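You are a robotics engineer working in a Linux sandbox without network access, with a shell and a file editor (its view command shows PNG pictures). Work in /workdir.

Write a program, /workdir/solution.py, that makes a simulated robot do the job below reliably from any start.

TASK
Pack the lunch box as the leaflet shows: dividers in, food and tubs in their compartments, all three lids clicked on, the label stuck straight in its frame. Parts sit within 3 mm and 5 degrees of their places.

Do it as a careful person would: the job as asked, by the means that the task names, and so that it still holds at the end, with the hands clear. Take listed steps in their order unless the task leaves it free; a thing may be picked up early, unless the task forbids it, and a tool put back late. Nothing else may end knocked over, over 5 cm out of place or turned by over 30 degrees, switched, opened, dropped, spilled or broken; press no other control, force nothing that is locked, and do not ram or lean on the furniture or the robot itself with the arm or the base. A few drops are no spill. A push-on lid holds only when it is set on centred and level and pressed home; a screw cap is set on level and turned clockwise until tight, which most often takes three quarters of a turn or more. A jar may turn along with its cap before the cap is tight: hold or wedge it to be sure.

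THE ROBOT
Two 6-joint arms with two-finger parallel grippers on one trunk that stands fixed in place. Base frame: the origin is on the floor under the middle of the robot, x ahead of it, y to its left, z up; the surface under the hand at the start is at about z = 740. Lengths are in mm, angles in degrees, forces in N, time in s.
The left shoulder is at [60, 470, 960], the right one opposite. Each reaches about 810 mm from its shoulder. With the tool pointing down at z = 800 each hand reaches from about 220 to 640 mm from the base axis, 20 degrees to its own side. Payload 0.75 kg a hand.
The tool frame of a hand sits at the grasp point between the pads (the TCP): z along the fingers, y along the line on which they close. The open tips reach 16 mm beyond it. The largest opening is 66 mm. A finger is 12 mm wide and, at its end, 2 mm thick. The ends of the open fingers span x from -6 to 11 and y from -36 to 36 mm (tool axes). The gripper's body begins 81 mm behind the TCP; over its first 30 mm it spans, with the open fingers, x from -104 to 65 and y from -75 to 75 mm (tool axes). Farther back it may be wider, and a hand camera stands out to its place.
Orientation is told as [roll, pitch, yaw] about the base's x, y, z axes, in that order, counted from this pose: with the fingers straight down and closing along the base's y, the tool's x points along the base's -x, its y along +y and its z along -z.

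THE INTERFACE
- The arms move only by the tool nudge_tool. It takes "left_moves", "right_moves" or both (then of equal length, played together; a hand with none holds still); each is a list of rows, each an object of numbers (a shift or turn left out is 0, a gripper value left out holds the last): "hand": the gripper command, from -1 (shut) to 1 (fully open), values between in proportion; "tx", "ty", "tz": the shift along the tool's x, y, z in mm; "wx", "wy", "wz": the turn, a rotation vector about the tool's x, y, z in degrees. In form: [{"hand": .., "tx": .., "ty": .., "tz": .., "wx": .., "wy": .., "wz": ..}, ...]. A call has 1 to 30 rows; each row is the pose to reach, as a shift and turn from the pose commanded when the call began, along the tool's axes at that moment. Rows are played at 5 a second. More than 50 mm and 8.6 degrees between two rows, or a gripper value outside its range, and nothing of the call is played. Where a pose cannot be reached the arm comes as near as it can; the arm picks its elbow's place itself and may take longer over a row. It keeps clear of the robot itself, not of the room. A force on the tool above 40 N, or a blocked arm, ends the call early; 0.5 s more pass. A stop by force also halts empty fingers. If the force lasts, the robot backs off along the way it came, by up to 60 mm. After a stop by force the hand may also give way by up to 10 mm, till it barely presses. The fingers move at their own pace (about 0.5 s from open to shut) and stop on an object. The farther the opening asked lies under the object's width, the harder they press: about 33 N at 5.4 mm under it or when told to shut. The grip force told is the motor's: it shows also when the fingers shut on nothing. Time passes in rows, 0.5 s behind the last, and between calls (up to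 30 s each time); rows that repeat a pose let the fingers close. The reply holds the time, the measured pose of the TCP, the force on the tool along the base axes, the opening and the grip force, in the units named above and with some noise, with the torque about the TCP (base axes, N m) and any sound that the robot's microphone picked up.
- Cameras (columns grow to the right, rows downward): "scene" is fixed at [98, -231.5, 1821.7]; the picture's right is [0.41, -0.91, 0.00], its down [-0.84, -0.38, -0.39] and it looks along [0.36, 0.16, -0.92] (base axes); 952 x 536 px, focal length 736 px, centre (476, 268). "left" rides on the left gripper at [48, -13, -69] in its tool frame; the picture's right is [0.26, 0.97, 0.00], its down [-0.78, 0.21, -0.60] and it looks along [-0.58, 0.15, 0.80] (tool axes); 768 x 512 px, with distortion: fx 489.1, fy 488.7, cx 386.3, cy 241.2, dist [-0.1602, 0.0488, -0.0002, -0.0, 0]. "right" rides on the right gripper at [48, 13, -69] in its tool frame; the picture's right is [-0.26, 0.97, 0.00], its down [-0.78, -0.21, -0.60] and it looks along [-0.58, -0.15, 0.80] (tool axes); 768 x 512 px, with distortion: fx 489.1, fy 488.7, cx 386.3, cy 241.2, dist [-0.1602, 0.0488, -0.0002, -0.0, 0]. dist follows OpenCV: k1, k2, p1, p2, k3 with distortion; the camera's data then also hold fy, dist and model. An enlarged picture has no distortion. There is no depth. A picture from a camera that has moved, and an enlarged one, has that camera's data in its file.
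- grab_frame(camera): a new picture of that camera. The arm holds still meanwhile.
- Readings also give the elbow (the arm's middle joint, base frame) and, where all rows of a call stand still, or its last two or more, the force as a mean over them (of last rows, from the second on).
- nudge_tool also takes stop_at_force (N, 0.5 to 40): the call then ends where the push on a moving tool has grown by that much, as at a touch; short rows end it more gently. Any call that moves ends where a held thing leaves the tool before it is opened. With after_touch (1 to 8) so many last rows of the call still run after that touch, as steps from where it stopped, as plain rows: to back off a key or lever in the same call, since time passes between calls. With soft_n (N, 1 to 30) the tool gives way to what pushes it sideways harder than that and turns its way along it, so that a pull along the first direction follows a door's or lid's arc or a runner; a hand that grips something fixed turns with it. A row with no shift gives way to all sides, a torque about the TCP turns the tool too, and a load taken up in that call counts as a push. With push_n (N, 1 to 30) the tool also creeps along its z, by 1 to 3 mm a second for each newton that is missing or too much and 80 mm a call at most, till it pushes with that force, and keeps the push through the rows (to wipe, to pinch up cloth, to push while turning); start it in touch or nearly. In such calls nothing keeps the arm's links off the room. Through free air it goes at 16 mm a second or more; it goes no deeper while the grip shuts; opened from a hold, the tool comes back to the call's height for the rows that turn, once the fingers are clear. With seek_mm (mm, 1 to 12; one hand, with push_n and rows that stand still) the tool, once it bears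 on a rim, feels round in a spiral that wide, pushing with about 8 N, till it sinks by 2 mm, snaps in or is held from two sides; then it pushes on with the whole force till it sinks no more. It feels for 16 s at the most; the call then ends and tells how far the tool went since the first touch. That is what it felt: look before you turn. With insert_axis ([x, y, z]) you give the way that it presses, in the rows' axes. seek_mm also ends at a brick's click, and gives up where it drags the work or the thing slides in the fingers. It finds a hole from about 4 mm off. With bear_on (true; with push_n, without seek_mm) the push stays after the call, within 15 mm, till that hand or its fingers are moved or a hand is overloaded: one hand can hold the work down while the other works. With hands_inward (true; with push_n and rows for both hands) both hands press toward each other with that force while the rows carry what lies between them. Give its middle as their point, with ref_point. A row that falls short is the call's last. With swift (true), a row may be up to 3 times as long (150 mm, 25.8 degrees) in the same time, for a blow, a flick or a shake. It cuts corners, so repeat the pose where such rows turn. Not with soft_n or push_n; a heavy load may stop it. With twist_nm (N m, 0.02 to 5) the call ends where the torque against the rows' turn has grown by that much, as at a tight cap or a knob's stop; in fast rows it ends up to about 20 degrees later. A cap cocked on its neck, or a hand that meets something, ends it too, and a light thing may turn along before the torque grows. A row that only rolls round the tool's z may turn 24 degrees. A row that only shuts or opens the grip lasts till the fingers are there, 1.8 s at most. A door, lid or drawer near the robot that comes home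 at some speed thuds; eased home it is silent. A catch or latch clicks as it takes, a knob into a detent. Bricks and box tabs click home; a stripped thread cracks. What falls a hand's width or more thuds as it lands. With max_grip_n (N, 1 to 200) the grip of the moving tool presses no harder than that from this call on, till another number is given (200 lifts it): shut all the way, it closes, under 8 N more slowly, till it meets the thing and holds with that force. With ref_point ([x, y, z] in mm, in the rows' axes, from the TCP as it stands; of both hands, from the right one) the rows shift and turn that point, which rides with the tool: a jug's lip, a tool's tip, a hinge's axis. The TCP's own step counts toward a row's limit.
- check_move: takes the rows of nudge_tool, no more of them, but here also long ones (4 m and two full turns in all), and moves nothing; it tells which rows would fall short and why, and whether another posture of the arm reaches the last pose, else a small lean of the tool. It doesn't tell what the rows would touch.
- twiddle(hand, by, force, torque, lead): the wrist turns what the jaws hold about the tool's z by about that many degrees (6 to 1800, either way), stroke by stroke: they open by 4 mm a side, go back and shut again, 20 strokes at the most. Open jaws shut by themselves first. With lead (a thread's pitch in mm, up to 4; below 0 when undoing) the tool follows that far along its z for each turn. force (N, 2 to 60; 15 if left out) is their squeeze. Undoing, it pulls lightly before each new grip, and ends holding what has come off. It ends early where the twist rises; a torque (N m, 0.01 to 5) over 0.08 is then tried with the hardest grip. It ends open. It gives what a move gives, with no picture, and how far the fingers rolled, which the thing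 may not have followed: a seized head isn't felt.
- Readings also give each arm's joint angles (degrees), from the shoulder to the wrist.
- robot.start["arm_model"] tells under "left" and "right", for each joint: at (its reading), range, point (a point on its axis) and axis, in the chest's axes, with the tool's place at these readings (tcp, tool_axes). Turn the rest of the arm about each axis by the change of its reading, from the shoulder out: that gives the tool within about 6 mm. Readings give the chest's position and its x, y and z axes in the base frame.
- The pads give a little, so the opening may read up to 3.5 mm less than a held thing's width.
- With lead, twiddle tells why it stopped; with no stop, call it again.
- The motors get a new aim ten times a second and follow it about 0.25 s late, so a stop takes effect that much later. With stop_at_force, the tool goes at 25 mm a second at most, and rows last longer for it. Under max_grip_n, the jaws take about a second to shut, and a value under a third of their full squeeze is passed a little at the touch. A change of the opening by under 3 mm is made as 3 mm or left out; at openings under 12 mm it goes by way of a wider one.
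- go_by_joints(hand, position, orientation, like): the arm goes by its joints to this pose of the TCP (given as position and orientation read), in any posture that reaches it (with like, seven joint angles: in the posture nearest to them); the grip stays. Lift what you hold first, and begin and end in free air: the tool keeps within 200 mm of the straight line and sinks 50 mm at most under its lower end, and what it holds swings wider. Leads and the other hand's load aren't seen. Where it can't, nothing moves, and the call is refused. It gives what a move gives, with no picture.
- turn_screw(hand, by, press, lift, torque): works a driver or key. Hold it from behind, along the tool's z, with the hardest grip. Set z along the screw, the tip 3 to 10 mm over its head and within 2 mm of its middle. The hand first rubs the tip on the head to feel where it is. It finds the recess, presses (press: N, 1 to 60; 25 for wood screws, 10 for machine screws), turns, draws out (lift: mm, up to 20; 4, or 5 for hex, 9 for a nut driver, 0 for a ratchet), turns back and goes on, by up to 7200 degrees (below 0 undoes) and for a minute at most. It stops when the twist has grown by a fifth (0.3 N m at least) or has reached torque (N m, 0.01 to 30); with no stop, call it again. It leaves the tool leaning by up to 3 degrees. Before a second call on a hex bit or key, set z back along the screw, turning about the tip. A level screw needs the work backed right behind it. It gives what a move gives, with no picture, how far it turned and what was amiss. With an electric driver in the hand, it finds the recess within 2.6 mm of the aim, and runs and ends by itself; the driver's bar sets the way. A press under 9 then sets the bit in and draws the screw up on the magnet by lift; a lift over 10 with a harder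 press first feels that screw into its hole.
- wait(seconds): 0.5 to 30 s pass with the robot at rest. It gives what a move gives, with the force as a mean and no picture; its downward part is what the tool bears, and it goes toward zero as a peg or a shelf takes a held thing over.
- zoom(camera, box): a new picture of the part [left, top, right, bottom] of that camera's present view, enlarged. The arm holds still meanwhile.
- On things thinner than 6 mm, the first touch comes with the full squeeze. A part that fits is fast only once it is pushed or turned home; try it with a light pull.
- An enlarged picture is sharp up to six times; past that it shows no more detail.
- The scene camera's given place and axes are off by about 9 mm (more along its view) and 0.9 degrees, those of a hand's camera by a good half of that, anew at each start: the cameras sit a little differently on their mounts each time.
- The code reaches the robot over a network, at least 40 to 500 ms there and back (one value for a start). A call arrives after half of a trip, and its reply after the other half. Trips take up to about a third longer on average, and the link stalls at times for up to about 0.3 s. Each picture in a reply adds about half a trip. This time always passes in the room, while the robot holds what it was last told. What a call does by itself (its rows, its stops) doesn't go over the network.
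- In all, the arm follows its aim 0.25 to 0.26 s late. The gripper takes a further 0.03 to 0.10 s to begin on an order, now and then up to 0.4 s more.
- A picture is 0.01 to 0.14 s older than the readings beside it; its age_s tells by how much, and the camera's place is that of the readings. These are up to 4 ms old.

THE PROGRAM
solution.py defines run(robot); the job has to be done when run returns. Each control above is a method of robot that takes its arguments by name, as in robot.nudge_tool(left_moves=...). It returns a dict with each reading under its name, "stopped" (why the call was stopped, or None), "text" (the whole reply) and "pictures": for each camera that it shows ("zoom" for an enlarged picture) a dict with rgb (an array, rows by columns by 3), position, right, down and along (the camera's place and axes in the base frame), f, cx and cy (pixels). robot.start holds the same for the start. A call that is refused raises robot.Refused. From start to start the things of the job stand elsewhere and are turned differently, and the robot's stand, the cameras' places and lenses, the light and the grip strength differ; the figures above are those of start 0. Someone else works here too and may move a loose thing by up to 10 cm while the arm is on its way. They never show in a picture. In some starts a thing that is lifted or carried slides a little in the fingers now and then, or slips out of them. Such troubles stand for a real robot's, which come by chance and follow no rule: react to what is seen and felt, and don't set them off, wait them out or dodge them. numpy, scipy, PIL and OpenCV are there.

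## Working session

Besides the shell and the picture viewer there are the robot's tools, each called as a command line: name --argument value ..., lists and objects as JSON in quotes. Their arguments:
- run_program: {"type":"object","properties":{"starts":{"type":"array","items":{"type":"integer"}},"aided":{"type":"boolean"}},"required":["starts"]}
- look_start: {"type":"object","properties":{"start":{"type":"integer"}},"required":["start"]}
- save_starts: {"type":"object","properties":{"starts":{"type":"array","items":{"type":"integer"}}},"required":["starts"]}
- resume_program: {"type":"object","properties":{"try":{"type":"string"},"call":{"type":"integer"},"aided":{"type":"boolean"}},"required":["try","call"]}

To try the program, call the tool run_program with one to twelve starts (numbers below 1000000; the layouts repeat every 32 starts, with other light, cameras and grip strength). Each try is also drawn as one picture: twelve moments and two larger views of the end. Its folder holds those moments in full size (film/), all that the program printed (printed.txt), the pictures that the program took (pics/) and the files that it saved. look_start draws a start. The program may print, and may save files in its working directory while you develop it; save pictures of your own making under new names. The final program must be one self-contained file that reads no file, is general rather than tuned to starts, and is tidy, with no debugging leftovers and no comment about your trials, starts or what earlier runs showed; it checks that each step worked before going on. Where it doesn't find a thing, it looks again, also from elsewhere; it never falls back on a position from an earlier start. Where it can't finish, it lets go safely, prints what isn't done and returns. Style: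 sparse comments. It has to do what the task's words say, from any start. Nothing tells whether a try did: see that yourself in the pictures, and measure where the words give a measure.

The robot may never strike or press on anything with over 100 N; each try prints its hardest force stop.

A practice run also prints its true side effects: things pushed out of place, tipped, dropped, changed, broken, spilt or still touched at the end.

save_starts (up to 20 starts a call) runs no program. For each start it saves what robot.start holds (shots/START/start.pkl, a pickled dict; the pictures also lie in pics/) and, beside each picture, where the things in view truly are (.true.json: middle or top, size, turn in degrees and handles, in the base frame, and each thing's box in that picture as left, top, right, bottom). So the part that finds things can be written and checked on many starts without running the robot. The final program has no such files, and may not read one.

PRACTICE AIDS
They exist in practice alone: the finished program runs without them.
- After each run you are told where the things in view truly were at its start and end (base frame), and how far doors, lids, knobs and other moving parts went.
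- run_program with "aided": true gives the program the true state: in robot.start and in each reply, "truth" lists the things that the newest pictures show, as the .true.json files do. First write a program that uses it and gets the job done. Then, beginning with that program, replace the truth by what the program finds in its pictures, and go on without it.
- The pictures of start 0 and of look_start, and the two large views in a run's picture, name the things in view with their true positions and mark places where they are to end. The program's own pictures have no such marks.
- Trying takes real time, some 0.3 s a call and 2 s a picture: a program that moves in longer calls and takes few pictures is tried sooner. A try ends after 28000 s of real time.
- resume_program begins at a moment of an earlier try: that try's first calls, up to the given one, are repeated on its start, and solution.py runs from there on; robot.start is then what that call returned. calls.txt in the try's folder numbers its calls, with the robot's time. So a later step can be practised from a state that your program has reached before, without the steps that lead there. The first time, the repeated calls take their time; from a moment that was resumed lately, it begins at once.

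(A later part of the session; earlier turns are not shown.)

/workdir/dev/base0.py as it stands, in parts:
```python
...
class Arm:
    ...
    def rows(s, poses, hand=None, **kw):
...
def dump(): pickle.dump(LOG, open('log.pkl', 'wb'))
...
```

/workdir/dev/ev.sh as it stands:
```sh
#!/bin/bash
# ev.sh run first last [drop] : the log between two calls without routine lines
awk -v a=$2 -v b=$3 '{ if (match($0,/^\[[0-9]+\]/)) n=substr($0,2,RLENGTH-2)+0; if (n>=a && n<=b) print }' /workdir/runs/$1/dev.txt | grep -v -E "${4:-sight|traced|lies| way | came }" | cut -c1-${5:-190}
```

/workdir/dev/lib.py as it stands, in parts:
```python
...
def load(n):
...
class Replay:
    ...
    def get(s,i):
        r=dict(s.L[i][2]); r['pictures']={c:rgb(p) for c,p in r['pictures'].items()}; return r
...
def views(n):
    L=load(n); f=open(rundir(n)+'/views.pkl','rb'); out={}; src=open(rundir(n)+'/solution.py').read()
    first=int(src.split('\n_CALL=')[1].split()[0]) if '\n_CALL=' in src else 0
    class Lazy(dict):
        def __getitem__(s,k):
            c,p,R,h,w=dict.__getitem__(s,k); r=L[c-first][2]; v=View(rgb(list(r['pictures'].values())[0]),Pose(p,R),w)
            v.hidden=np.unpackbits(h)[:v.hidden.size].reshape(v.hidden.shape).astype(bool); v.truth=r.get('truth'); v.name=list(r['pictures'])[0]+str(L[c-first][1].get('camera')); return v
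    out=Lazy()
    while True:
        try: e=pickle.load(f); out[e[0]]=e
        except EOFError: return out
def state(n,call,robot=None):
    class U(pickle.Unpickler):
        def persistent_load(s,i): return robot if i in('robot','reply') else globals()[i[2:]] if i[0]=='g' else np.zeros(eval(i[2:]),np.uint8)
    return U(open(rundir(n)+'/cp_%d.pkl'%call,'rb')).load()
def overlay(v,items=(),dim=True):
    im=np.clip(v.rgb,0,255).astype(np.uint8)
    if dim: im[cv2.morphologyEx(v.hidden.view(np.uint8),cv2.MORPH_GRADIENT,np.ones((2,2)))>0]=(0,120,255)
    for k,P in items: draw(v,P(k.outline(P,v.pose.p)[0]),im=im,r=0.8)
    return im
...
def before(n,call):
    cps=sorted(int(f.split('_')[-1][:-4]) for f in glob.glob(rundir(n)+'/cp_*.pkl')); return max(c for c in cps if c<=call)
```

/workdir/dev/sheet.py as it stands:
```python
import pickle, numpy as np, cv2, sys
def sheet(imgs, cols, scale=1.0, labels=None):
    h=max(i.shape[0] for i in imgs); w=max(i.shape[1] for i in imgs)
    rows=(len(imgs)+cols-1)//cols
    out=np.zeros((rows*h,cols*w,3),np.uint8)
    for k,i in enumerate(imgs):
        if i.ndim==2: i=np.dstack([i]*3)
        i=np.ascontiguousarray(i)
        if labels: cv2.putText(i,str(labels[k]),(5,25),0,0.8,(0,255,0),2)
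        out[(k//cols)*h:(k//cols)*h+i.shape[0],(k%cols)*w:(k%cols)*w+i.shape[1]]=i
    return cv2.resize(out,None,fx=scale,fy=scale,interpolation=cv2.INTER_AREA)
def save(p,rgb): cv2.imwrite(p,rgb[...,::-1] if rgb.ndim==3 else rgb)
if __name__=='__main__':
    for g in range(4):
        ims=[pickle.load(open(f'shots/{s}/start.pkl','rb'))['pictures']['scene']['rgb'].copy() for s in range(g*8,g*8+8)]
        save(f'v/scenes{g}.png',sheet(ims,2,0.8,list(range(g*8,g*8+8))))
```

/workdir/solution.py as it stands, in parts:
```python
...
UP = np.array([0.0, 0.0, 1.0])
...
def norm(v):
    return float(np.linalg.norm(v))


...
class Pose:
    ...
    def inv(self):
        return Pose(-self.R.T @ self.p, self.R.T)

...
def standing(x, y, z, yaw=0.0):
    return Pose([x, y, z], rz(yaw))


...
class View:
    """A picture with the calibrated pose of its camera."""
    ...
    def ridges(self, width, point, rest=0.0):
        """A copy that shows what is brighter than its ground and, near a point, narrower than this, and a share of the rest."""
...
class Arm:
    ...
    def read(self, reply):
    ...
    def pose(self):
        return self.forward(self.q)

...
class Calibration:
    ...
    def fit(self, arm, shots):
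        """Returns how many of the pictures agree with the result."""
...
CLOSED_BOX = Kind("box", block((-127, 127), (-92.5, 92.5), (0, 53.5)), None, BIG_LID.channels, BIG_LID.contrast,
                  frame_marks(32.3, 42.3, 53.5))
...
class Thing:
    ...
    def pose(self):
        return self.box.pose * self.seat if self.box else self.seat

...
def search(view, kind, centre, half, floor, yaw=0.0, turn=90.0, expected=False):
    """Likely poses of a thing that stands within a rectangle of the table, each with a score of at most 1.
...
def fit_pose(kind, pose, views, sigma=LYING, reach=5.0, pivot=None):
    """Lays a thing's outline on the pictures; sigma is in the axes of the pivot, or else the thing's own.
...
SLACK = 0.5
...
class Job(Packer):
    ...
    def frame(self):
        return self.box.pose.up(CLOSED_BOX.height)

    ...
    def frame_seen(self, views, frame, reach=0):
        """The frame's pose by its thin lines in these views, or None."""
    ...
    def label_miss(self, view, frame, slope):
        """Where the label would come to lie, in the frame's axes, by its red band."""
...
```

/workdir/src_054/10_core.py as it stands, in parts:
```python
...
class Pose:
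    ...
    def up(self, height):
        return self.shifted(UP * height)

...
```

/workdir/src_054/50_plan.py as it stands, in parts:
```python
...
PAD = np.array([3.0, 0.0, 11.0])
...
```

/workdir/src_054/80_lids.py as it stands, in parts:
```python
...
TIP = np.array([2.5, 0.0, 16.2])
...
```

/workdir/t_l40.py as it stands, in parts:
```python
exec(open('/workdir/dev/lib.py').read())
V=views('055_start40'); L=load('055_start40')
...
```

View /workdir/v/a.png

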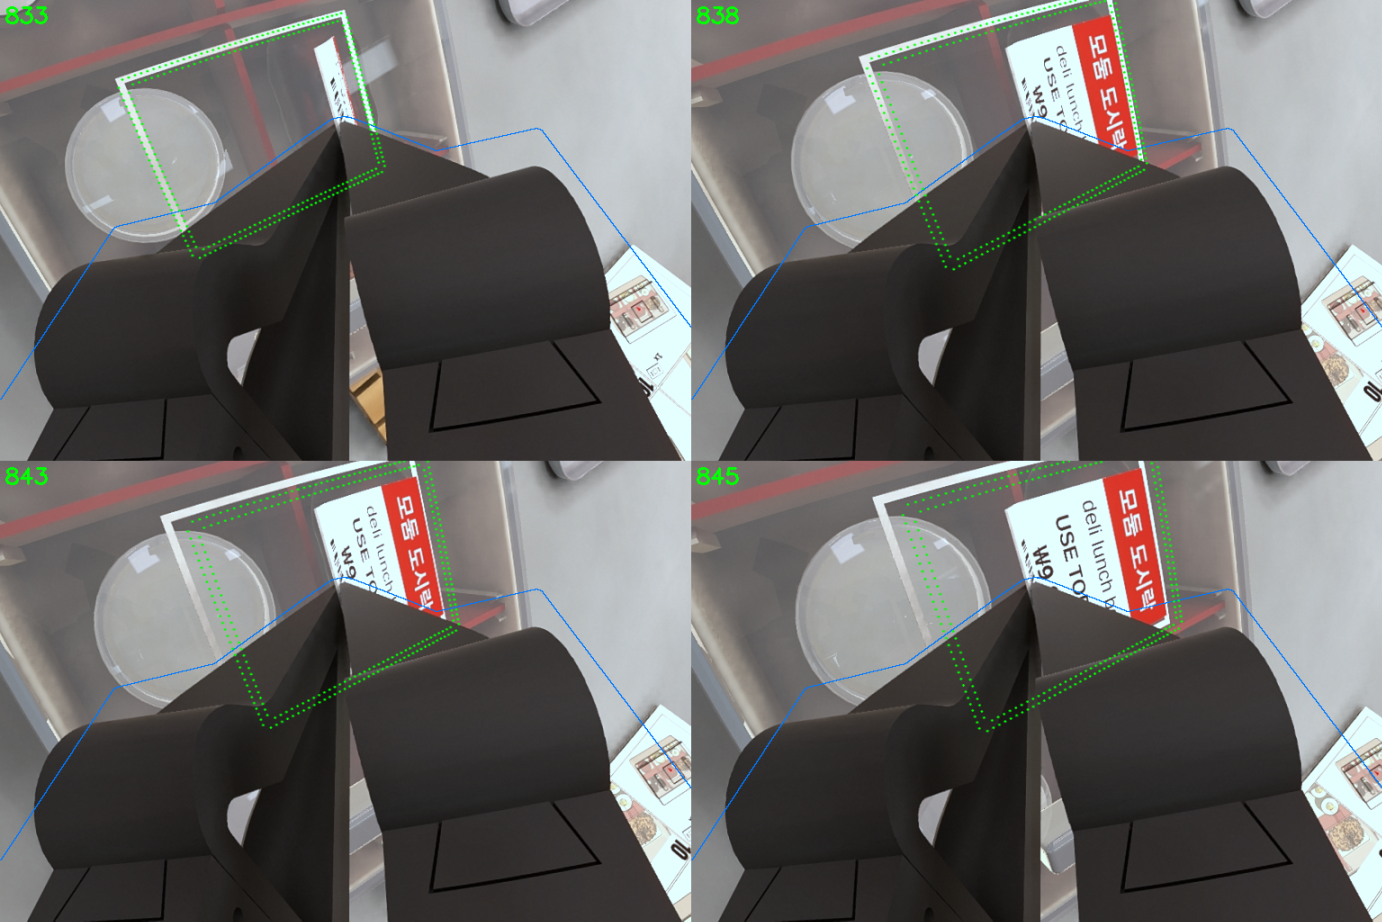

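```bash
cd /workdir && for d in runs/055* runs/051*; do echo "== $d"; awk '/label plan/{f=1} f' $d/dev.txt | grep -E "frame|band|plan" | sed -E 's/\(np.float64\(([0-9.]{3})[0-9]*\), /(\1 /; s/ +/ /g; s/\.0\b//g; s/\[\(\[([-0-9]+), ([-0-9]+), ([0-9]+)\], [-0-9]+, [0-9]+\)\] \[\(\[([-0-9]+), ([-0-9]+), 765\].*/box \4,\5/; s/fit //; s/vis //; s/^\[[0-9]+\] //; s/frame \[[^]]*\] [-0-9.]+/F/' | tr '\n' '|' | cut -c1-520; echo; done
```

```text
== runs/055_start40
label plan (1.8 5) (35, 55)|F 1.00 0.59|F 0.75 0.57|band [1.14 4.58 0. ] -0 tilt 4 1.00 0.78 box 360,-170|F 0.52 0.57|band [-0.65 0.55 0. ] -0.4 tilt 10 1.00 0.78 box 357,-174|F 0.58 0.52|band [0.89 0.39 0. ] 0.3 tilt 3 1.00 0.79 box 357,-174|F 0.99 1.00|band [3.91 5.33 0. ] 0.6 tilt 1 1.00 1.00 box 357,-174|FAILED the label doesn't lie straight in its frame| raise Failed("the label doesn't lie straight in its frame")|<run_path>.Failed: the label doesn't lie straight in its frame|

== runs/055_start66
label plan (0.1 0) (25, 60)|F 0.67 0.47|F 0.68 0.40|band [-1.85 4.26 0. ] -0.1 tilt 15 0.99 0.75 box 349,-171|F 0.69 0.43|band [1.22 0.31 0. ] -0.4 tilt 14 1.00 0.75 box 349,-171|F 0.68 0.41|band [0.03 0.5 0. ] 0.3 tilt 14 0.99 0.75 box 349,-171|F 0.55 0.47|band [1.25 0.16 0. ] -0.2 tilt 4 1.00 0.76 box 349,-171|F 1.00 1.00|band [ 1.31 -0.86 0. ] 0.1 tilt 0 1.00 1.00 box 349,-171|

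== runs/055_start67
label plan (0.3 0) (25, 60)|F 0.81 0.21|F 0.68 0.24|band [-0.92 4.63 0. ] -0.4 tilt 12 1.00 0.70 box 376,-134|F 0.67 0.24|band [0.88 0.41 0. ] -0.3 tilt 12 1.00 0.70 box 376,-134|F 0.61 0.25|band [-2.43 1.41 0. ] -0.2 tilt 4 1.00 0.70 box 376,-134|F 0.95 0.29|F 0.93 0.28|band [-0.34 0.54 0. ] -0.8 tilt 18 1.00 0.70 box 374,-135|F 0.92 0.28|band [ 0.71 -1.26 0. ] 0.6 tilt 14 1.00 0.70 box 374,-135|F 0.82 0.30|band [-0.03 0.88 0. ] 0.5 tilt 3 1.00 0.70 box 374,-135|F 1.00 1.00|band [-0.37 0.1 0. ] 0.3 tilt 0 1.00 1.0

== runs/055_start69
label plan (1.2 0) (35, 70)|F 0.74 0.55|F 0.78 0.45|band [-0.73 3.03 0. ] -0.1 tilt 28 1.00 0.73 box 312,-230|F 0.66 0.48|band [-0.16 0.78 0. ] -0 tilt 14 1.00 0.75 box 312,-230|F 0.57 0.52|band [-0.39 1.36 0. ] 0.1 tilt 0 1.00 0.72 box 312,-230|F 1.00 1.00|band [0.6 1.16 0. ] 0.2 tilt 0 1.00 1.00 box 311,-230|

== runs/055_start70
label plan (3.6 4) (40, 75)|F 0.70 0.56|F 0.77 0.57|band [0.05 5.81 0. ] 0.1 tilt 24 0.98 1.00 box 334,-201|F 0.82 0.56|band [-0.11 -0.31 0. ] 0.2 tilt 12 1.00 1.00 box 334,-201|F 0.78 0.57|band [-0.66 0.69 0. ] -0.2 tilt 1 1.00 0.92 box 334,-201|F 1.00 1.00|band [-0.22 0.39 0. ] 0 tilt 0 1.00 1.00 box 334,-201|

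== runs/055_start71
label plan (0 0) (25, 60)|F 0.76 0.50|F 0.82 0.43|band [-0.09 3.3 0. ] 0.1 tilt 16 1.00 0.79 box 359,-77|F 0.83 0.45|band [0.07 0.73 0. ] -0.7 tilt 12 1.00 0.81 box 359,-77|F 0.75 0.51|band [1.24 1.59 0. ] -0.5 tilt 3 0.98 0.82 box 359,-77|F 1.00 1.00|band [1.46 2.05 0. ] -0.2 tilt 1 1.00 1.00 box 358,-76|

== runs/055_start73
label plan (0 0) (25, 60)|F 0.70 0.61|F 0.70 0.49|band [-0.17 4.86 0. ] -0.1 tilt 12 1.00 0.79 box 371,-104|F 0.70 0.51|band [-0.09 0.89 0. ] -0.2 tilt 12 1.00 0.80 box 371,-104|F 0.72 0.57|band [0.76 0.91 0. ] 0.2 tilt 0 1.00 0.80 box 371,-104|F 1.00 1.00|band [0.93 0.49 0. ] 0.4 tilt 0 1.00 1.00 box 371,-104|

== runs/055_start76

== runs/055_start78
label plan (0.4 1) (25, 55)|F 0.89 0.65|F 0.84 0.62|band [0.83 1.75 0. ] -0.3 tilt 10 0.99 0.90 box 413,-153|F 0.84 0.62|band [-0.11 -1.1 0. ] -0.2 tilt 14 0.99 0.91 box 413,-153|F 0.83 0.62|band [-0.1 -0.5 0. ] -0.3 tilt 11 0.99 0.91 box 413,-153|F 0.55 0.61|band [2.44 1.5 0. ] 0.2 tilt 3 0.94 0.92 box 412,-154|F 0.89 0.66|F 0.82 0.61|band [ 2.21 -0.05 0. ] -0.4 tilt 14 0.99 0.91 box 412,-155|F 0.80 0.62|band [-0.22 -1.22 0. ] -0.1 tilt 14 0.99 0.91 box 412,-155|F 0.84 0.61|band [ 0.54 -0.14 0. ] 0.1 tilt 1 0.98 0

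== runs/055_start79

== runs/055_start80
label plan (1.2 1) (40, 55)|F 0.89 0.51|F 0.82 0.46|band [-0.52 4.52 0. ] -0.5 tilt 8 1.00 0.72 box 358,-160|F 0.84 0.47|band [ 0.19 -0.48 0. ] 0.1 tilt 15 1.00 0.71 box 358,-160|F 0.81 0.44|band [1.76 0.07 0. ] 0.3 tilt 4 1.00 0.75 box 358,-160|F 0.99 1.00|band [ 0.36 -1.11 0. ] -0.3 tilt 1 1.00 1.00 box 358,-160|

== runs/055_start81
label plan (0.2 0) (25, 60)|F 0.70 0.33|F 0.70 0.40|band [1.49 3.26 0. ] -0.3 tilt 13 1.00 0.78 box 372,-125|F 0.71 0.40|band [0.81 0.82 0. ] 0.3 tilt 12 1.00 0.78 box 372,-125|F 0.74 0.40|band [0.81 0.08 0. ] -0.3 tilt 13 1.00 0.78 box 372,-125|F 0.71 0.47|band [ 1.04 -0.03 0. ] 0 tilt 0 1.00 0.80 box 372,-125|F 1.00 1.00|band [ 1.12 -0.35 0. ] -0 tilt 0 1.00 1.00 box 372,-125|

== runs/051_start0
label plan (0 0) (25, 60)|F 0.77 0.80|F 0.80 0.78|band [-1.11 5.22 0. ] 0.1 tilt 11 1.00 0.82 box 417,-155|F 0.82 0.79|band [-1.33 1.24 0. ] 0.6 tilt 12 1.00 0.80 box 417,-155|F 0.86 0.79|band [-0.51 -0.08 0. ] 0.1 tilt 12 1.00 0.79 box 417,-155|F 0.82 0.74|band [-0.97 0.63 0. ] 0.9 tilt 2 1.00 0.82 box 417,-155|F 1.00 1.00|band [-0.66 -0.05 0. ] 0.7 tilt 1 1.00 1.00 box 416,-155|

== runs/051_start10
label plan (4 4) (40, 80)|F 0.74 0.54|F 0.87 0.52|band [0.66 2.14 0. ] 0 tilt 35 1.00 0.85 box 292,-57|F 0.84 0.51|band [-0.07 -0.83 0. ] 0 tilt 13 1.00 0.95 box 292,-57|F 0.78 0.53|band [-0.23 -0.23 0. ] -0.3 tilt 0 1.00 0.85 box 292,-57|F 0.99 1.00|band [ 0.13 -0.24 0. ] -0 tilt 0 1.00 1.00 box 290,-58|

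== runs/051_start11
label plan (0.4 0) (25, 65)|F 0.93 0.31|F 0.58 0.32|band [-2.4 4.3 0. ] -0.1 tilt 15 1.00 0.73 box 412,-224|F 0.95 0.35|band [ 0.93 -0.25 0. ] -0.4 tilt 12 1.00 0.73 box 412,-224|F 0.89 0.39|band [0.77 0.58 0. ] 0.1 tilt 0 1.00 0.74 box 412,-224|F 1.00 1.00|band [0.79 0.18 0. ] 0.1 tilt 0 1.00 1.00 box 412,-224|

== runs/051_start13

== runs/051_start18
label plan (0.1 0) (25, 60)|F 0.67 0.31|F 0.72 0.34|band [-0.32 4.39 0. ] 0.6 tilt 12 1.00 0.72 box 450,-188|F 0.75 0.37|band [0.87 0.36 0. ] -0.2 tilt 12 1.00 0.72 box 450,-188|F 0.73 0.40|band [-0.62 0.71 0. ] 0.1 tilt 1 1.00 0.72 box 450,-188|F 1.00 1.00|band [-0.56 0.26 0. ] 0.1 tilt 1 1.00 1.00 box 450,-188|

== runs/051_start21
label plan (0 1) (25, 55)|F 0.97 0.52|F 0.92 0.48|band [1.06 3.5 0. ] -0.2 tilt 10 0.99 0.76 box 367,-240|F 0.83 0.49|band [-0.74 0.83 0. ] 0.4 tilt 11 1.00 0.75 box 367,-240|F 0.93 0.49|band [-0.38 -0.06 0. ] 0.1 tilt 12 1.00 0.75 box 367,-240|F 0.82 0.46|band [ 0.75 -0.85 0. ] 0.3 tilt 3 1.00 0.79 box 367,-240|F 0.99 1.00|band [-0.29 -1.43 0. ] -0.4 tilt 0 1.00 1.00 box 367,-240|

== runs/051_start22
label plan (0.1 0) (25, 60)|F 0.72 0.64|F 0.71 0.60|band [-1.72 6.65 0. ] 0.4 tilt 9 1.00 0.78 box 377,-75|F 0.70 0.63|band [-0.57 1.68 0. ] -0 tilt 10 1.00 0.78 box 376,-75|F 0.71 0.64|band [ 0.05 -0.41 0. ] 0.5 tilt 12 1.00 0.77 box 376,-75|F 0.74 0.64|band [1.82 1.19 0. ] -0.3 tilt 2 1.00 0.80 box 376,-75|F 0.84 0.67|F 0.84 0.62|band [-4.93 -0.66 0. ] 0.6 tilt 22 1.00 0.75 box 375,-76|F 0.91 0.66|band [1.35 0.03 0. ] 0.5 tilt 12 1.00 0.77 box 375,-76|F 0.91 0.65|band [-0.64 -0.69 0. ] 0.2 tilt 13 1.00 0.75 box 3

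== runs/051_start24
label plan (0.3 0) (25, 60)|F 0.75 0.49|F 0.76 0.45|band [-2.06 3. 0. ] 0 tilt 15 1.00 0.78 box 357,-112|F 0.76 0.48|band [0.04 1.38 0. ] 0.3 tilt 12 1.00 0.78 box 357,-112|F 0.79 0.49|band [ 1.15 -0.17 0. ] -0.2 tilt 15 1.00 0.77 box 357,-112|F 0.76 0.48|band [ 0.14 -0.05 0. ] 0.2 tilt 14 1.00 0.77 box 357,-112|F 0.78 0.54|band [0.21 0.83 0. ] 0.2 tilt 1 1.00 0.78 box 357,-112|F 1.00 1.00|band [0.35 0.32 0. ] 0.2 tilt 1 1.00 1.00 box 357,-112|

== runs/051_start25
label plan (0 0) (25, 60)|F 0.75 0.63|F 0.61 0.52|band [-2.9 5.45 0. ] -0.2 tilt 8 1.00 0.80 box 365,-160|F 0.73 0.54|band [-0.79 0.01 0. ] 0.2 tilt 13 1.00 0.80 box 365,-160|F 0.68 0.59|band [-1.21 0.06 0. ] -0 tilt 0 1.00 0.81 box 365,-160|F 1.00 1.00|band [-0.87 -0.44 0. ] 0.5 tilt 1 1.00 1.00 box 364,-160|

== runs/051_start27
label plan (0.1 0) (25, 60)|F 0.51 0.22|F 0.60 0.24|band [-0.09 4.31 0. ] 0.1 tilt 13 1.00 0.67 box 380,-216|F 0.65 0.25|band [-0.93 1.03 0. ] 0 tilt 11 1.00 0.68 box 380,-216|F 0.63 0.24|band [0.73 0.63 0. ] 0 tilt 12 1.00 0.68 box 380,-216|F 0.62 0.26|band [-2.47 -0.33 0. ] -0.1 tilt 0 1.00 0.68 box 380,-216|F 1.00 0.51|F 0.89 0.39|band [5.67 0.08 0. ] -0.4 tilt 20 0.84 0.57 box 379,-216|F 0.91 0.39|band [-7. 0.55 0. ] 0.7 tilt 13 1.00 0.68 box 379,-216|F 0.89 0.39|band [-0.19 0.76 0. ] 0.3 tilt 13 1.00 0.68 box 

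== runs/051_start30
label plan (0.7 0) (35, 65)|F 0.76 0.53|F 0.83 0.46|band [1. 3.48 0. ] -0.4 tilt 21 1.00 0.75 box 335,-180|F 0.81 0.48|band [0.64 1.11 0. ] 0.1 tilt 11 1.00 0.76 box 335,-180|F 0.81 0.47|band [-0.37 -0.4 0. ] 0.3 tilt 15 1.00 0.75 box 335,-180|F 0.77 0.53|band [0.81 0.74 0. ] -0 tilt 0 1.00 0.75 box 335,-180|F 1.00 1.00|band [0.79 0.49 0. ] -0 tilt 0 1.00 1.00 box 335,-181|

== runs/051_start4
label plan (3 2) (40, 70)|F 0.73 0.41|F 0.84 0.40|band [-1.43 2.82 0. ] 1 tilt 26 1.00 0.55 box 321,-137|F 0.78 0.43|band [ 0.61 -1.4 0. ] -0.3 tilt 14 0.99 0.58 box 321,-137|F 0.78 0.43|band [-0.23 -1.84 0. ] 0 tilt 16 1.00 0.57 box 321,-137|F 0.79 0.43|band [-0.19 -1.32 0. ] 0.1 tilt 14 1.00 0.57 box 321,-137|F 0.79 0.43|band [-0.39 -0.94 0. ] -0.2 tilt 15 1.00 0.57 box 321,-137|F 0.76 0.44|band [-0.05 0.95 0. ] -0.8 tilt 2 1.00 0.60 box 321,-137|F 1.00 1.00|band [-0.15 0.5 0. ] -0.6 tilt 1 1.00 1.00 box 321,-137
```

```bash
cd /workdir && cat > t_fr.py <<'E'
exec(open('/workdir/dev/lib.py').read())
import re
data=[]
for d in sorted(glob.glob('runs/055*')+glob.glob('runs/051*')+glob.glob('runs/04[3-7]*')):
    n=os.path.basename(d)
    if not os.path.exists(d+'/dev.txt'): continue
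    txt=open(d+'/dev.txt').read()
    if 'label plan' not in txt or '\n_CALL=' in open(d+'/solution.py').read(): continue
    txt=txt[txt.rindex('label plan'):]
    fr=[int(x) for x in re.findall(r'\[(\d+)\]       frame',txt)]; bd=re.findall(r'\[(\d+)\]       band \[([^]]*)\] ([-\d.]+) tilt (\d+)',txt)
    bc=[int(b[0]) for b in bd]
    if len(bc)<3: continue
    V=views(n)
    if not V[bc[-1]].name.startswith('zoom'): continue
    ov=max(k for k in fr if k not in bc); seq=[k for k in fr if ov<k<bc[-1]]
    bx=re.findall(r'sight box \[([^]]*)\] ([-\d.]+)',open(d+'/dev.txt').read().split('label plan')[-2])[-1]
    box=standing(*map(float,bx[0].split()),float(bx[1]))
    def pack(v): return (np.uint8(np.clip(v.rgb*v.white,0,255).round()),v.f,v.centre,v.dist,v.pose.p,v.pose.R,np.packbits(v.hidden),v.white)
    data.append((n,box.p,box.R,[pack(V[k]) for k in [ov]+seq],np.array(bd[-1][1].split(),float),np.array(bd[-2][1].split(),float)))
pickle.dump(data,open('/tmp/fr.pkl','wb')); print(len(data))
E
python3 t_fr.py; cat > t_fr2.py <<'E'
exec(open('/workdir/dev/lib.py').read())
def dbg(*a): pass
data=pickle.load(open('/tmp/fr.pkl','rb'))
def unpack(e):
    v=View(dict(rgb=e[0],f=e[1][0],fy=e[1][1],cx=e[2][0],cy=e[2][1],dist=e[3]),Pose(e[4],e[5]),e[7])
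    v.hidden=np.unpackbits(e[6])[:v.hidden.size].reshape(v.hidden.shape).astype(bool); return v
J=Job.__new__(Job); top=Pose(UP*CLOSED_BOX.height)
def alone(view,frame,sig=[2,2,1,0.02,0.02,2],starts=((0,0),(-2.5,0),(2.5,0),(0,-2.5),(0,2.5))):
    lines=view.ridges(6,frame.p); box=frame*top.inv()
    gs=[box*Pose([x,y,0]) for x,y in starts]
    gs+=[p for _,p in search(lines,CLOSED_BOX,box.p,9,box.p[2],box.yaw,2,True)[:1]]
    fits=[fit_pose(CLOSED_BOX,g,[lines],sig,2.5,g*top) for g in gs]
    b,f,v=max(fits,key=lambda fit:fit[1]-0.015*norm(fit[0].p-box.p))
    return (b*top if f>0.5 and v>0.1 else None),f,v
if __name__=='__main__':
  E=[]
  for n,p,R,vs,final,last in data:
    vs=[unpack(e) for e in vs]; f0=J.frame_seen([vs[0]],Pose(p,R)*top,12)
    if not f0: print(n,'no overview'); continue
    a=b=f0
    for v in vs[1:]:
        a=J.frame_seen([vs[0],v],a) or a
        r=alone(v,b); b=r[0] or b
    try: ma,mb=(J.label_miss(vs[-1],f,0).p[:2]-[0,SLACK]-final[:2] for f in (a,b))
    except Mishap: print(n,'no band'); continue
    E.append(np.r_[ma,mb]); print(n,final[:2],ma,mb,'%.2f %.2f'%r[1:],(f0.inv()*b).p)
  E=np.array(E); print(E.mean(0),E.std(0),np.median(np.abs(E-np.median(E,0)),0))
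E
python3 t_fr2.py
```

```text
39
043_start12 [-0.2  -0.55] [-0.23  0.17] [-0.21  0.06] 0.89 0.61 [-0.48  0.22  0.27]
043_start15 [ 1.53 -1.93] [-0.24  0.37] [-0.11  0.21] 0.75 0.44 [0.94 0.48 2.01]
043_start17 [-0.01  0.85] [-0.09 -0.56] [-0.13 -0.34] 0.85 0.66 [ 0.72 -0.52 -0.07]
043_start23 [-0.58 -0.58] [ 0.09 -0.24] [ 0.12 -0.25] 0.81 0.65 [-0.06 -0.11  0.09]
043_start28 [ 0.43 -0.15] [-0.09  0.73] [-0.07  0.5 ] 0.80 0.65 [-0.3   0.52  0.01]
043_start37 [ 0.57 -0.41] [-0.2  -0.07] [-0.1 -0.2] 0.75 0.48 [-0.45  0.4  -0.35]
043_start5 [ 1.26 -0.37] [-0.07 -0.29] [-0.   -0.37] 0.79 0.55 [-0.42  0.24  0.13]
043_start6 [1.08 0.49] [-0.28 -0.39] [-0.22 -0.41] 0.84 0.68 [-1.3  -0.24 -1.34]
043_start9 [-1.5  -0.33] [0.39 0.55] [-1.28  0.22] 0.77 0.31 [ 1.52  2.9  -1.5 ]
045_start1 [-1.27  0.8 ] [0.29 0.29] [0.33 0.34] 1.00 0.53 [-0.12 -0.   -1.09]
045_start10 [-0.    0.21] [-0.36 -0.27] [-0.32 -0.28] 0.84 0.54 [-0.31  0.05 -0.34]
045_start11 [1.35 0.09] [-0.05 -0.59] [-0.06 -0.56] 0.86 0.49 [-0.72  0.09 -0.32]
045_start18 [-2.21 -0.45] [-0.04  0.07] [-0.13 -0.02] 0.80 0.48 [-0.19  0.62  0.29]
045_start19 [1.1  0.04] [-0.45  0.09] [-0.36  0.06] 0.78 0.65 [-0.46 -0.12 -0.21]
045_start20 [-0.15 -1.41] [0.12 0.41] [0.16 0.41] 0.79 0.49 [-0.19 -0.15 -0.07]
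045_start29 [-0.46  0.22] [-0.22  0.71] [-0.17  0.54] 0.86 0.63 [-0.44  0.21 -0.2 ]
045_start4 [0.19 0.08] [ 0.01 -0.29] [-0.06 -0.36] 0.80 0.49 [0.32 0.62 0.01]
045_start7 [2.08 0.07] [ 0.08 -0.2 ] [ 0.12 -0.32] 0.84 0.65 [-0.22  0.35 -0.27]
051_start0 [-0.66 -0.05] [-0.31  0.17] [-0.36  0.17] 0.90 0.68 [0.15 0.08 0.11]
051_start10 [ 0.13 -0.24] [-0.35 -0.49] [-0.25 -0.5 ] 0.84 0.52 [-0.55 -0.04 -0.46]
051_start11 [0.79 0.18] [-0.02 -0.1 ] [-0.   -0.21] 0.92 0.48 [-0.3   0.28  0.17]
051_start18 [-0.56  0.26] [-0.06 -0.05] [-0.12 -0.09] 0.80 0.50 [-0.95  0.46 -0.07]
051_start21 [-0.29 -1.43] [1.06 0.08] [1.41 0.01] 0.79 0.41 [-0.26  0.29 -0.3 ]
051_start22 [ 1.17 -0.35] [-0.14  0.23] [-0.18  0.16] 0.85 0.64 [0.2  0.3  0.14]
051_start24 [0.35 0.32] [-0.14  0.02] [-0.13 -0.08] 0.82 0.60 [-0.39  0.31 -0.25]
051_start25 [-0.87 -0.44] [-0.34  0.  ] [-0.22 -0.23] 0.82 0.58 [0.95 0.82 1.99]
051_start27 [0.62 1.96] [ 0.32 -0.7 ] [-0.39 -0.81] 0.78 0.34 [ 0.11  2.25 -2.11]
051_start30 [0.79 0.49] [ 0.02 -0.25] [ 0.08 -0.32] 0.81 0.53 [-0.42  0.02 -0.28]
051_start4 [-0.15  0.5 ] [ 0.1  -0.05] [ 0.07 -0.06] 0.81 0.46 [ 0.19  0.11 -0.47]
055_start40 [3.91 5.33] [-3.02 -5.44] [-0.41  0.01] 0.87 0.42 [-2.67 -5.87  0.48]
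055_start66 [ 1.31 -0.86] [-0.06  0.52] [-0.11  0.35] 0.77 0.50 [-0.93  1.   -0.44]
055_start67 [-0.37  0.1 ] [0.33 0.28] [0.08 0.31] 0.72 0.31 [ 3.96  0.29 -0.27]
055_start69 [0.6  1.16] [-0.98 -0.3 ] [-0.09 -0.32] 0.74 0.51 [-0.9   0.13 -0.05]
055_start70 [-0.22  0.39] [-0.45 -0.2 ] [-0.28 -0.23] 0.87 0.59 [-0.51  0.06 -0.09]
055_start71 [1.46 2.05] [-0.21 -0.97] [-0.19 -1.07] 0.76 0.52 [-0.55  0.71 -0.81]
055_start73 [0.93 0.49] [-0.17 -0.08] [-0.1 -0.2] 0.79 0.53 [0.16 0.22 0.48]
055_start78 [ 0.46 -0.4 ] [ 0.08 -0.24] [ 0.21 -0.25] 0.84 0.55 [-0.27 -0.03 -0.01]
055_start80 [ 0.36 -1.11] [1.4  0.68] [1.47 0.51] 0.72 0.38 [ 0.2   0.45 -0.02]
055_start81 [ 1.12 -0.35] [-0.08 -0.17] [-0.08 -0.12] 0.80 0.59 [-1.11  0.09 -2.35]
[-0.11 -0.17 -0.05 -0.1 ] [0.61 0.94 0.43 0.35] [0.17 0.23 0.11 0.2 ]
```

```bash
cd /workdir && python3 - <<'E'
exec(open('/workdir/dev/lib.py').read())
n='055_start80'; V=views(n); L=load(n); ks=list(V)[-5:]
print(ks,[ (k,[(t['centre'],t['tilt'],t['size']) for t in L[k][2].get('truth',[]) if 'label' in t['name']]) for k in ks])
R=Replay(n); c=state(n,before(n,ks[0]),R)
for k in range(ks[-2],ks[-1]):
    nm,kw,r=L[k]
    for a in c.arms:
        if a.side+'_moves' in kw: a.read(r); print(k,a.side,len(kw[a.side+'_moves']),c.box.pose.up(53.5).inv()(a.pose(TIP)),a.force)
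save('v/a.png',sheet([overlay(V[k]) for k in ks[-2:]],2,1.0))
E
```

```text
[748, 751, 754, 756, 767] [(748, [([357.0, -146.0, 824.0], 58, [50.0, 70.0, 0.0])]), (751, [([358.0, -150.0, 809.0], 24, [50.0, 70.0, 0.0])]), (754, [([358.0, -154.0, 812.0], 29, [50.0, 70.0, 0.0])]), (756, [([358.0, -156.0, 803.0], 3, [50.0, 70.0, 0.0])]), (767, [([358.0, -161.0, 794.0], 3, [50.0, 70.0, 0.0])])]
757 right 1 [ -0.49 -22.11  14.06] [ 0.5 -0.4  2.6]
758 right 19 [ -1.11 -35.81  50.82] [ 0.5  0.7 -4.2]
759 right 14 [-12.21  20.13  17.6 ] [ 0.  -1.5  2.5]
760 right 4 [-12.83  21.38   4.86] [-0.9 -1.1  1.3]
761 right 1 [-13.72  22.43   6.66] [ 2.4  1.5 -2.8]
762 right 1 [-12.73  23.75   7.95] [-1.9 -1.5 -2.2]
763 right 30 [10.12 -3.83  1.76] [-4.2 -4.7  9.5]
764 right 24 [  6.44 -24.82   2.23] [-0.3  0.3 -4.3]
765 right 5 [ 10.17 -21.87  25.51] [ 0.1  0.4 -3.8]
766 right 18 [ -59.99 -372.63  256.99] [ 4.5 -0.6  2.6]
```

View /workdir/v/a.png

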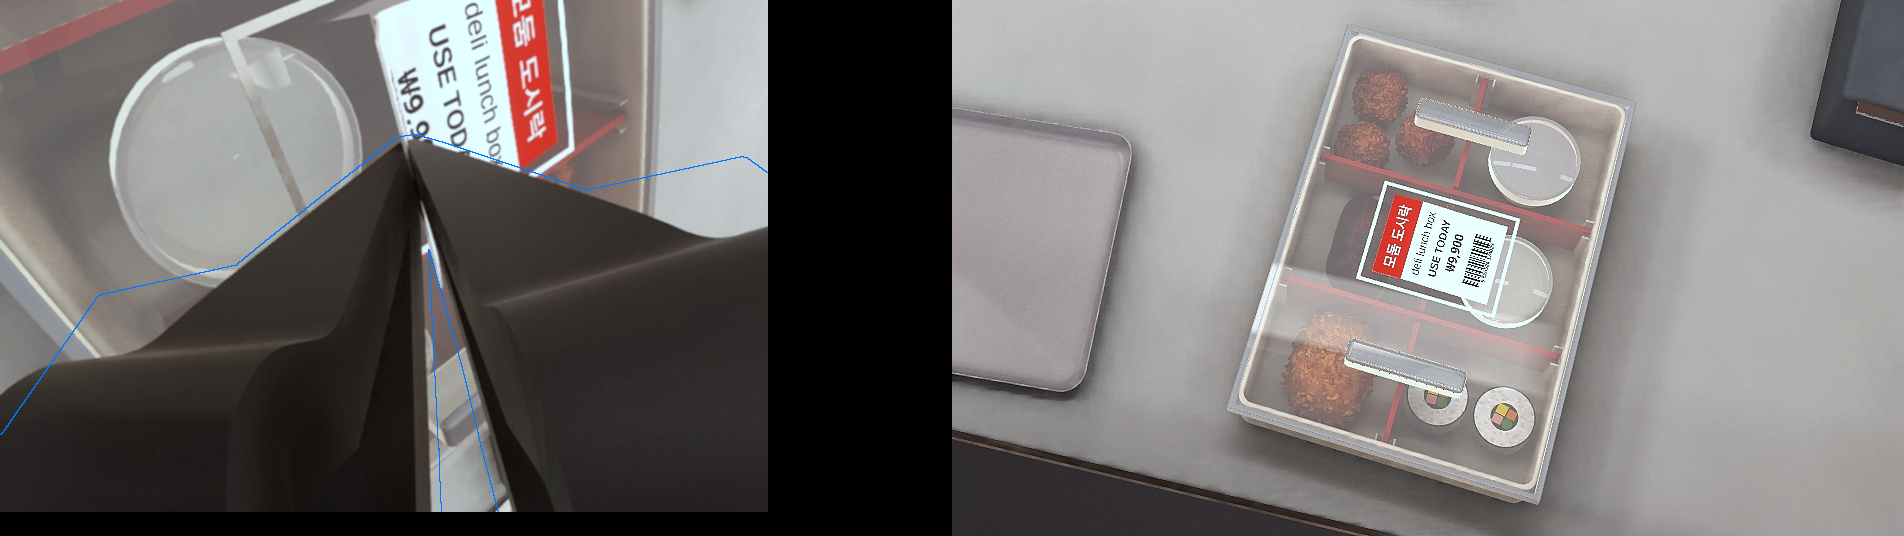

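```bash
cd /workdir && dev/ev.sh 055_start40 92 126 "" 170; echo; dev/ev.sh 055_start69 430 438; dev/ev.sh 055_start69 478 485;  dev/ev.sh 055_start81 412 421; echo;  dev/ev.sh 055_start70 250 260; echo; dev/ev.sh 055_start71 795 803
```

```text
[92]       lower [ 0.06  1.04 -0.36 -0.12 -0.13 -0.35] [-8.8 -4.6  1.3]
[93]       lower [ 0.91  0.83  1.47  0.32 -0.28  0.37] [-0.2  1.1  1.5]
[94]       lower [ 0.31  0.46 -0.09  0.06 -0.03 -0.04] [1.1 1.1 1.6]
[95]       lower [-0.1   0.37  0.74  0.09 -0.15 -0.26] [2.  1.5 1.8]
[97]    release [-5.88  0.81  0.06  0.21  0.3   0.52] [-4.  -2.7  0.1]
== checkpoint 101 t 220.0
[102] short divider right boxed cost 5.7 lean 20 [ 320.57 -164.63  744.  ] [ 28.18  57.45  52.1   15.5   62.76 -69.33] [ 42.49  20.8  125.53  31.87  22.44 -71.53]
[105]    spot [-0.09  0.    0.03]
[109]       lower [ 6.63  0.33  5.07  0.59 -1.05 -0.57] [-0.1  0.2  1.9]
== checkpoint 112 t 240.7
[113] short divider right boxed cost 5.7 lean 20 [ 320.57 -164.63  744.  ] [ 28.2   57.32  52.36  15.53  62.65 -69.42] [ 42.49  20.8  125.53  31.87  22.44 -71.53]
[116]    spot [-0.25  0.    0.02]
[120]       lower [ 4.94  1.14  5.36  0.68 -1.16 -0.39] [2.2 1.2 1.4]
== checkpoint 124 t 262.0
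[125] short divider right boxed cost 5.7 lean 20 [ 320.57 -164.63  744.  ] [ 28.21  57.31  52.38  15.53  62.63 -69.41] [ 42.49  20.8  125.53  31.87  22.44 -71.53]

[430]    spot [1.4  0.19 0.  ]
[432]       lower [ 1.05 -0.94 -3.82 -0.36  0.08 -0.05] [-4.1 -7.1  2.2]
[436]    grip [ 1.79  3.88  4.74  0.47 -0.32  0.13] width 30.6 force 6.1
[438]    mishap the fingers missed the rice roll
[478]       lower [-1.02  0.85 -1.95  0.27  0.24  0.18] [-11.7   8.2   1.6]
[483]    grip [ 1.43 -2.14  4.62 -0.35  0.01 -0.61] width 48.6 force 6.7
[485]    mishap the fingers missed the radish tub
[413]    spot [-0.23 -0.02  0.  ]
[415]       lower [-0.39 -0.98 -4.38 -0.53  0.2   0.09] [ -6.3 -11.3   2.2]
[419]    grip [ 0.57  1.72  6.13 -0.16  0.17  0.13] width 32.3 force 3.7
[421]    mishap the fingers missed the rice roll

== checkpoint 251 t 482.9
[251] croquette right boxed cost 15.2 lean 0 [ 375.76 -117.5   744.  ] [ 47.68  38.15  89.95   2.25  51.72 -44.14] [ 47.71  38.58  89.1    2.25  52.13 -44.45]
[254]    trim [ 0.32 -0.1  -0.14  0.07 -0.02  0.01] 65 72
[258]       lower [ 0.63  0.02 -0.02 -0.22 -0.24 -0.02] [-0.5 -0.2  2.4]
[259]       lower [-1.32  1.38 -0.41  0.29  0.22  0.15] [-0.3  0.1  2.1]
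[260]       lower [ 2.73  1.69  6.55  0.53 -0.67  0.16] [-1.2 -1.4  9.2]

[795]       press 5 [ 0.76  1.44  2.78  0.26 -0.41  0.16] [ 1.2  1.1 14.8]
[796]       press 10 [ 0.66  1.34  2.78  0.26 -0.41  0.16] [-1.2 -0.6 16.6]
[797]       press 15 [ 0.75  1.25  2.69  0.34 -0.46  0.16] [ 0.7  0.7 21.3]
[798]       press 20 [ 0.85  1.25  2.69  0.34 -0.46  0.16] [-0.1  1.6 24.3]
[799]       press 25 [ 0.85  1.15  2.69  0.34 -0.46  0.16] [-0.5  0.3 29.5]
[800]       press 30 [ 0.85  1.14  2.58  0.4  -0.38  0.16] [-0.8 -1.2 33.3]
[801]       press 35 [ 0.85  1.04  2.58  0.4  -0.38  0.16] [ 0.5  0.4 39.5]
   <call 802 t=1476.2> stopped in row 3 (right hand): the force on the tool passed its limit at 41 N (the readings are from after the stop); the commanded pose is now the measured one []
[802]       press 40 [ 2.25  0.85  2.89  0.51 -0.57  0.07] [ 0.1 -0.5  2.2]
== checkpoint 805 t 1483.4
```

```bash
cd /workdir && dev/ev.sh 055_start71 772 850 "traced|sight| way | came " 200 | cut -c1-200 | head -70; cat > dev/calls.py <<'E'
exec(open('/workdir/dev/lib.py').read())
n=sys.argv[1]; a,b=int(sys.argv[2]),int(sys.argv[3]); L=load(n); R=Replay(n); c=state(n,before(n,a),R)
for k in range(a,b+1):
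    nm,kw,r=L[k]
    for arm in c.arms:
        if arm.side+'_moves' in kw:
            arm.read(r); rows=kw[arm.side+'_moves']; print(k,arm.side[0],len(rows),r['time_s'],arm.pose(PAD),np.array([rows[-1][x] for x in('tx','ty','tz')]).round(1),rows[-1].get('hand'),arm.force,arm.q,arm.width)
E
python3 dev/calls.py 055_start81 412 420; python3 dev/calls.py 055_start69 476 484
```

```text
[773]       lower [-0.39 -2.46  3.09 -0.58 -0.14 -0.12] [-0.9  0.7  3.8]
[782]    release [ 0.55  0.44  3.1   0.44 -0.77 -0.77] [-4.5 13.1  1.1]
[787]    lid lies True [-1.79  0.28 -0.   -0.    0.   30.  ] ('true', array([-2.1, -0.3,  2. ]), 43, 10)
[794]       press 0 [ 0.47  1.25  2.89  0.12 -0.44  0.16] [2.2 1.1 9.5]
[795]       press 5 [ 0.76  1.44  2.78  0.26 -0.41  0.16] [ 1.2  1.1 14.8]
[796]       press 10 [ 0.66  1.34  2.78  0.26 -0.41  0.16] [-1.2 -0.6 16.6]
[797]       press 15 [ 0.75  1.25  2.69  0.34 -0.46  0.16] [ 0.7  0.7 21.3]
[798]       press 20 [ 0.85  1.25  2.69  0.34 -0.46  0.16] [-0.1  1.6 24.3]
[799]       press 25 [ 0.85  1.15  2.69  0.34 -0.46  0.16] [-0.5  0.3 29.5]
[800]       press 30 [ 0.85  1.14  2.58  0.4  -0.38  0.16] [-0.8 -1.2 33.3]
[801]       press 35 [ 0.85  1.04  2.58  0.4  -0.38  0.16] [ 0.5  0.4 39.5]
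   <call 802 t=1476.2> stopped in row 3 (right hand): the force on the tool passed its limit at 41 N (the readings are from after the stop); the commanded pose is now the measured one []
[802]       press 40 [ 2.25  0.85  2.89  0.51 -0.57  0.07] [ 0.1 -0.5  2.2]
== checkpoint 805 t 1483.4
[806] tub lid right relay cost 7.5 lean 0 [ 500. -184.  740.] [ 52.71  27.63 107.22   1.57  46.03 110.34] [32.06 49.28 71.45  1.71 60.12 89.88]
[809]    trim [-0.07 -0.47 -0.29 -0.1   0.03 -0.01] 79 93
[812]       lower [ 1.29  1.05  0.29  0.08 -0.37  0.09] [0.4 1.1 2.8]
[813]       lower [-0.83  0.3  -0.58  0.05  0.1   0.03] [-1.1  0.2  2.5]
[820]    grip [-1.04  1.93  0.59  0.42  0.45 -0.57] width 55.3 force 9.1
[822]       lower [-1.94  1.76  1.02  0.33  0.38 -0.02] [-0.5  1.3  4.8]
[825]    release [ 0.36 -1.39  1.08  0.53  0.62 -0.62] [-1.2 -1.1  0.5]
[828]    lies long divider 0.91 0 0 [ 0.31 -0.08] ('true', array([0., 0., 0.]), 0, 0)
[828]    lies short divider 0.91 0 0 [0.02 0.09] ('true', array([-0. , -1.3,  0. ]), 0, 0)
[828]    lies short divider 0.92 0 0 [-0.06 -0.23] ('true', array([-0.7,  0.1,  0. ]), 0, 0)
[828]    lies croquette True [-0.22 -0.94] 0.6 ('true', array([-1.4, -1.5,  0.8]), 1, 0)
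[828]    lies rib True [-1.41 -0.2 ] 0.7 ('true', array([-1.8, -1.1, -0.4]), 1, 0)
[828]    lies chicken bite True [-1.45 -0.52] 0.0 ('true', array([-2.4, -1.5,  0.5]), -88, 0)
[828]    lies chicken bite True [-0.99  0.04] -30.0 ('true', array([-2.4, -0.4,  0.5]), 63, 0)
[828]    lies chicken bite True [ 0.08 -1.25] 60.0 ('true', array([-1. , -0.8,  0.5]), -27, 0)
[828]    lies rice roll True [-1.34 -1.28] -75.0 ('true', array([-1.1, -1.9,  0. ]), 14, 0)
[828]    lies rice roll True [-1.04 -1.86] -90.0 ('true', array([-1.1, -2.7,  0. ]), 4, 0)
[828]    lies closed tub True [ 0.91 -1.28] 30.0 ('true', array([ 0.4, -1.4, 11.5]), -61, 0)
[828]    lies sauce tub True [-4.16 -2.9 ] 45.0 ('true', array([-4.6, -3.2,  0. ]), -45, 0)
== checkpoint 828 t 1524.3
[828] sauce tub right boxed cost 10.7 lean 10 [ 299.92 -144.04  744.  ] [52.82 34.44 96.34  3.25 60.01  4.47] [52.27 34.05 97.11  3.15 59.65  3.97]
[831]    trim [-0.03 -0.58 -0.34 -0.12  0.05 -0.04] 52 63
[836]       lower [ 1.32  2.17  0.77  0.1  -0.15 -0.04] [-0.2  0.4  1.2]
[837]       lower [ 1.14  1.77 -0.75  0.21 -0.17  0.03] [0.9 1.7 1.5]
[841]    grip [-0.64 -0.36 -0.47  0.13  0.04  0.02] width 47.6 force 7.2
[843]       lower [-0.13 -0.84  0.91 -0.09 -0.04 -0.04] [-1.9 -2.2  1. ]
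[846]    release [ 0.65  0.18  1.32  0.06 -0.17 -0.04] [ 2.9  3.2 -1.4]
[850]    lies long divider 0.90 0 0 [ 0.31 -0.08] ('true', array([0., 0., 0.]), 0, 0)
[850]    lies short divider 0.91 0 0 [0.02 0.08] ('true', array([-0. , -1.3,  0. ]), 0, 0)
[850]    lies short divider 0.92 0 0 [-0.06 -0.23] ('true', array([-0.7,  0.1,  0. ]), 0, 0)
[850]    lies croquette True [-0.29 -0.94] 0.6 ('true', array([-1.4, -1.5,  0.8]), 1, 0)
[850]    lies rib True [-1.4 -0.2] 0.7 ('true', array([-1.8, -1.1, -0.4]), 1, 0)
[850]    lies chicken bite True [-1.38 -0.51] 0.0 ('true', array([-2.4, -1.5,  0.5]), -88, 0)
[850]    lies chicken bite True [-1.02  0.04] -30.0 ('true', array([-2.4, -0.4,  0.5]), 63, 0)
[850]    lies chicken bite True [ 0.07 -1.19] 60.0 ('true', array([-1. , -0.8,  0.5]), -27, 0)
[850]    lies rice roll True [-1.34 -1.28] -75.0 ('true', array([-1.1, -1.9,  0. ]), 14, 0)
[850]    lies rice roll True [-1.04 -1.86] -90.0 ('true', array([-1.1, -2.7,  0. ]), 4, 0)
[850]    lies closed tub True [ 0.91 -1.28] 30.0 ('true', array([ 0.4, -1.4, 11.5]), -61, 0)
[850]    lies sauce tub True [-0.19  0.47] 45.0 ('true', array([-0.3, -0. ,  0. ]), -45, 0)
== checkpoint 850 t 1558.0
412 r 11 790.3 [261.13  57.78 779.47] [93.2 67.8 95.4] 0.5151515151515151 [-1.7 -2.4  1.2] [67.   55.2  51.17  6.31 74.36 67.15] 50.5
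414 r 2 791.6 [273.05  57.95 777.25] [-19.5   1.9  -1.8] None [ -5.4 -11.7   2.1] [65.88 56.36 49.32  6.35 74.74 66.19] 50.5
415 r 4 793.0 [273.25  59.53 754.63] [-1.9  0.5 21.4] None [ -6.3 -11.3   2.2] [65.81 58.86 48.87  6.79 72.67 65.78] 50.5
416 r 1 793.8 [273.51  59.94 755.28] [  3.2   4.  -14.5] None [ 3.1  7.3 -3.5] [65.75 58.88 48.68  6.92 72.78 65.7 ] 50.5
417 r 1 794.6 [273.83  60.06 760.5 ] [ 0.4  0.  -4.7] None [ 3.4  6.1 -3.9] [65.74 58.32 48.77  6.85 73.13 65.67] 50.5
418 r 1 795.5 [274.03  60.61 760.71] [-1.2  0.6  5.3] None [-1.5 -0.8 -0.9] [65.76 58.32 48.71  6.79 73.05 65.71] 50.5
419 r 1 797.3 [274.21  62.3  765.14] [0. 0. 0.] -1.0 [-3.2 -4.7  0.8] [65.77 58.34 47.79  6.9  73.91 65.69] 32.3
420 r 1 798.1 [275.43  65.3  766.99] [ 0.2  2.3 -4.6] None [ 2.5  8.5 -1.4] [65.75 58.45 47.2   6.95 73.76 65.7 ] 31.7
477 l 2 1015.2 [604.09 137.66 781.62] [-15.3   1.6   3.5] None [-11.6   7.3   1.7] [32.54 56.93 50.82 -0.79 48.73  4.4 ] 63.7
478 l 5 1017.0 [612.62 133.38 760.04] [-0.3  1.9 24.1] None [-11.7   8.2   1.6] [32.52 61.63 45.76 -1.03 48.91  4.72] 63.7
479 l 1 1018.0 [614.12 132.05 763.67] [-11.4  -3.5 -13.7] None [-6.   4.8 -0.6] [32.53 61.59 45.17 -0.93 49.22  4.65] 63.7
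480 l 1 1019.0 [614.75 130.64 765.03] [12.1  0.4 11.5] None [ 0.6 -0.1  2.5] [32.51 61.65 44.83 -0.56 49.29  4.21] 63.7
481 l 1 1020.0 [612.74 132.48 761.55] [-0.7  2.3 -3. ] None [ 2.1 -2.8  0.3] [32.45 61.74 45.21 -0.5  49.43  3.95] 63.7
482 l 1 1021.0 [612.08 132.89 761.3 ] [-4.2 -2.8 -2.4] None [-7.6  5.3  0. ] [32.44 61.71 45.26 -0.48 49.6   3.93] 63.7
483 l 1 1023.1 [615.11 130.26 766.62] [0. 0. 0.] -1.0 [ 4.2 -3.5  1.7] [32.42 61.65 44.51 -0.17 49.6   3.5 ] 48.6
484 l 1 1024.1 [614.68 130.72 766.76] [-4.8 -0.9 -3.6] None [-9.8  6.5  0.7] [32.44 61.65 44.44 -0.29 49.88  3.61] 48.6
```

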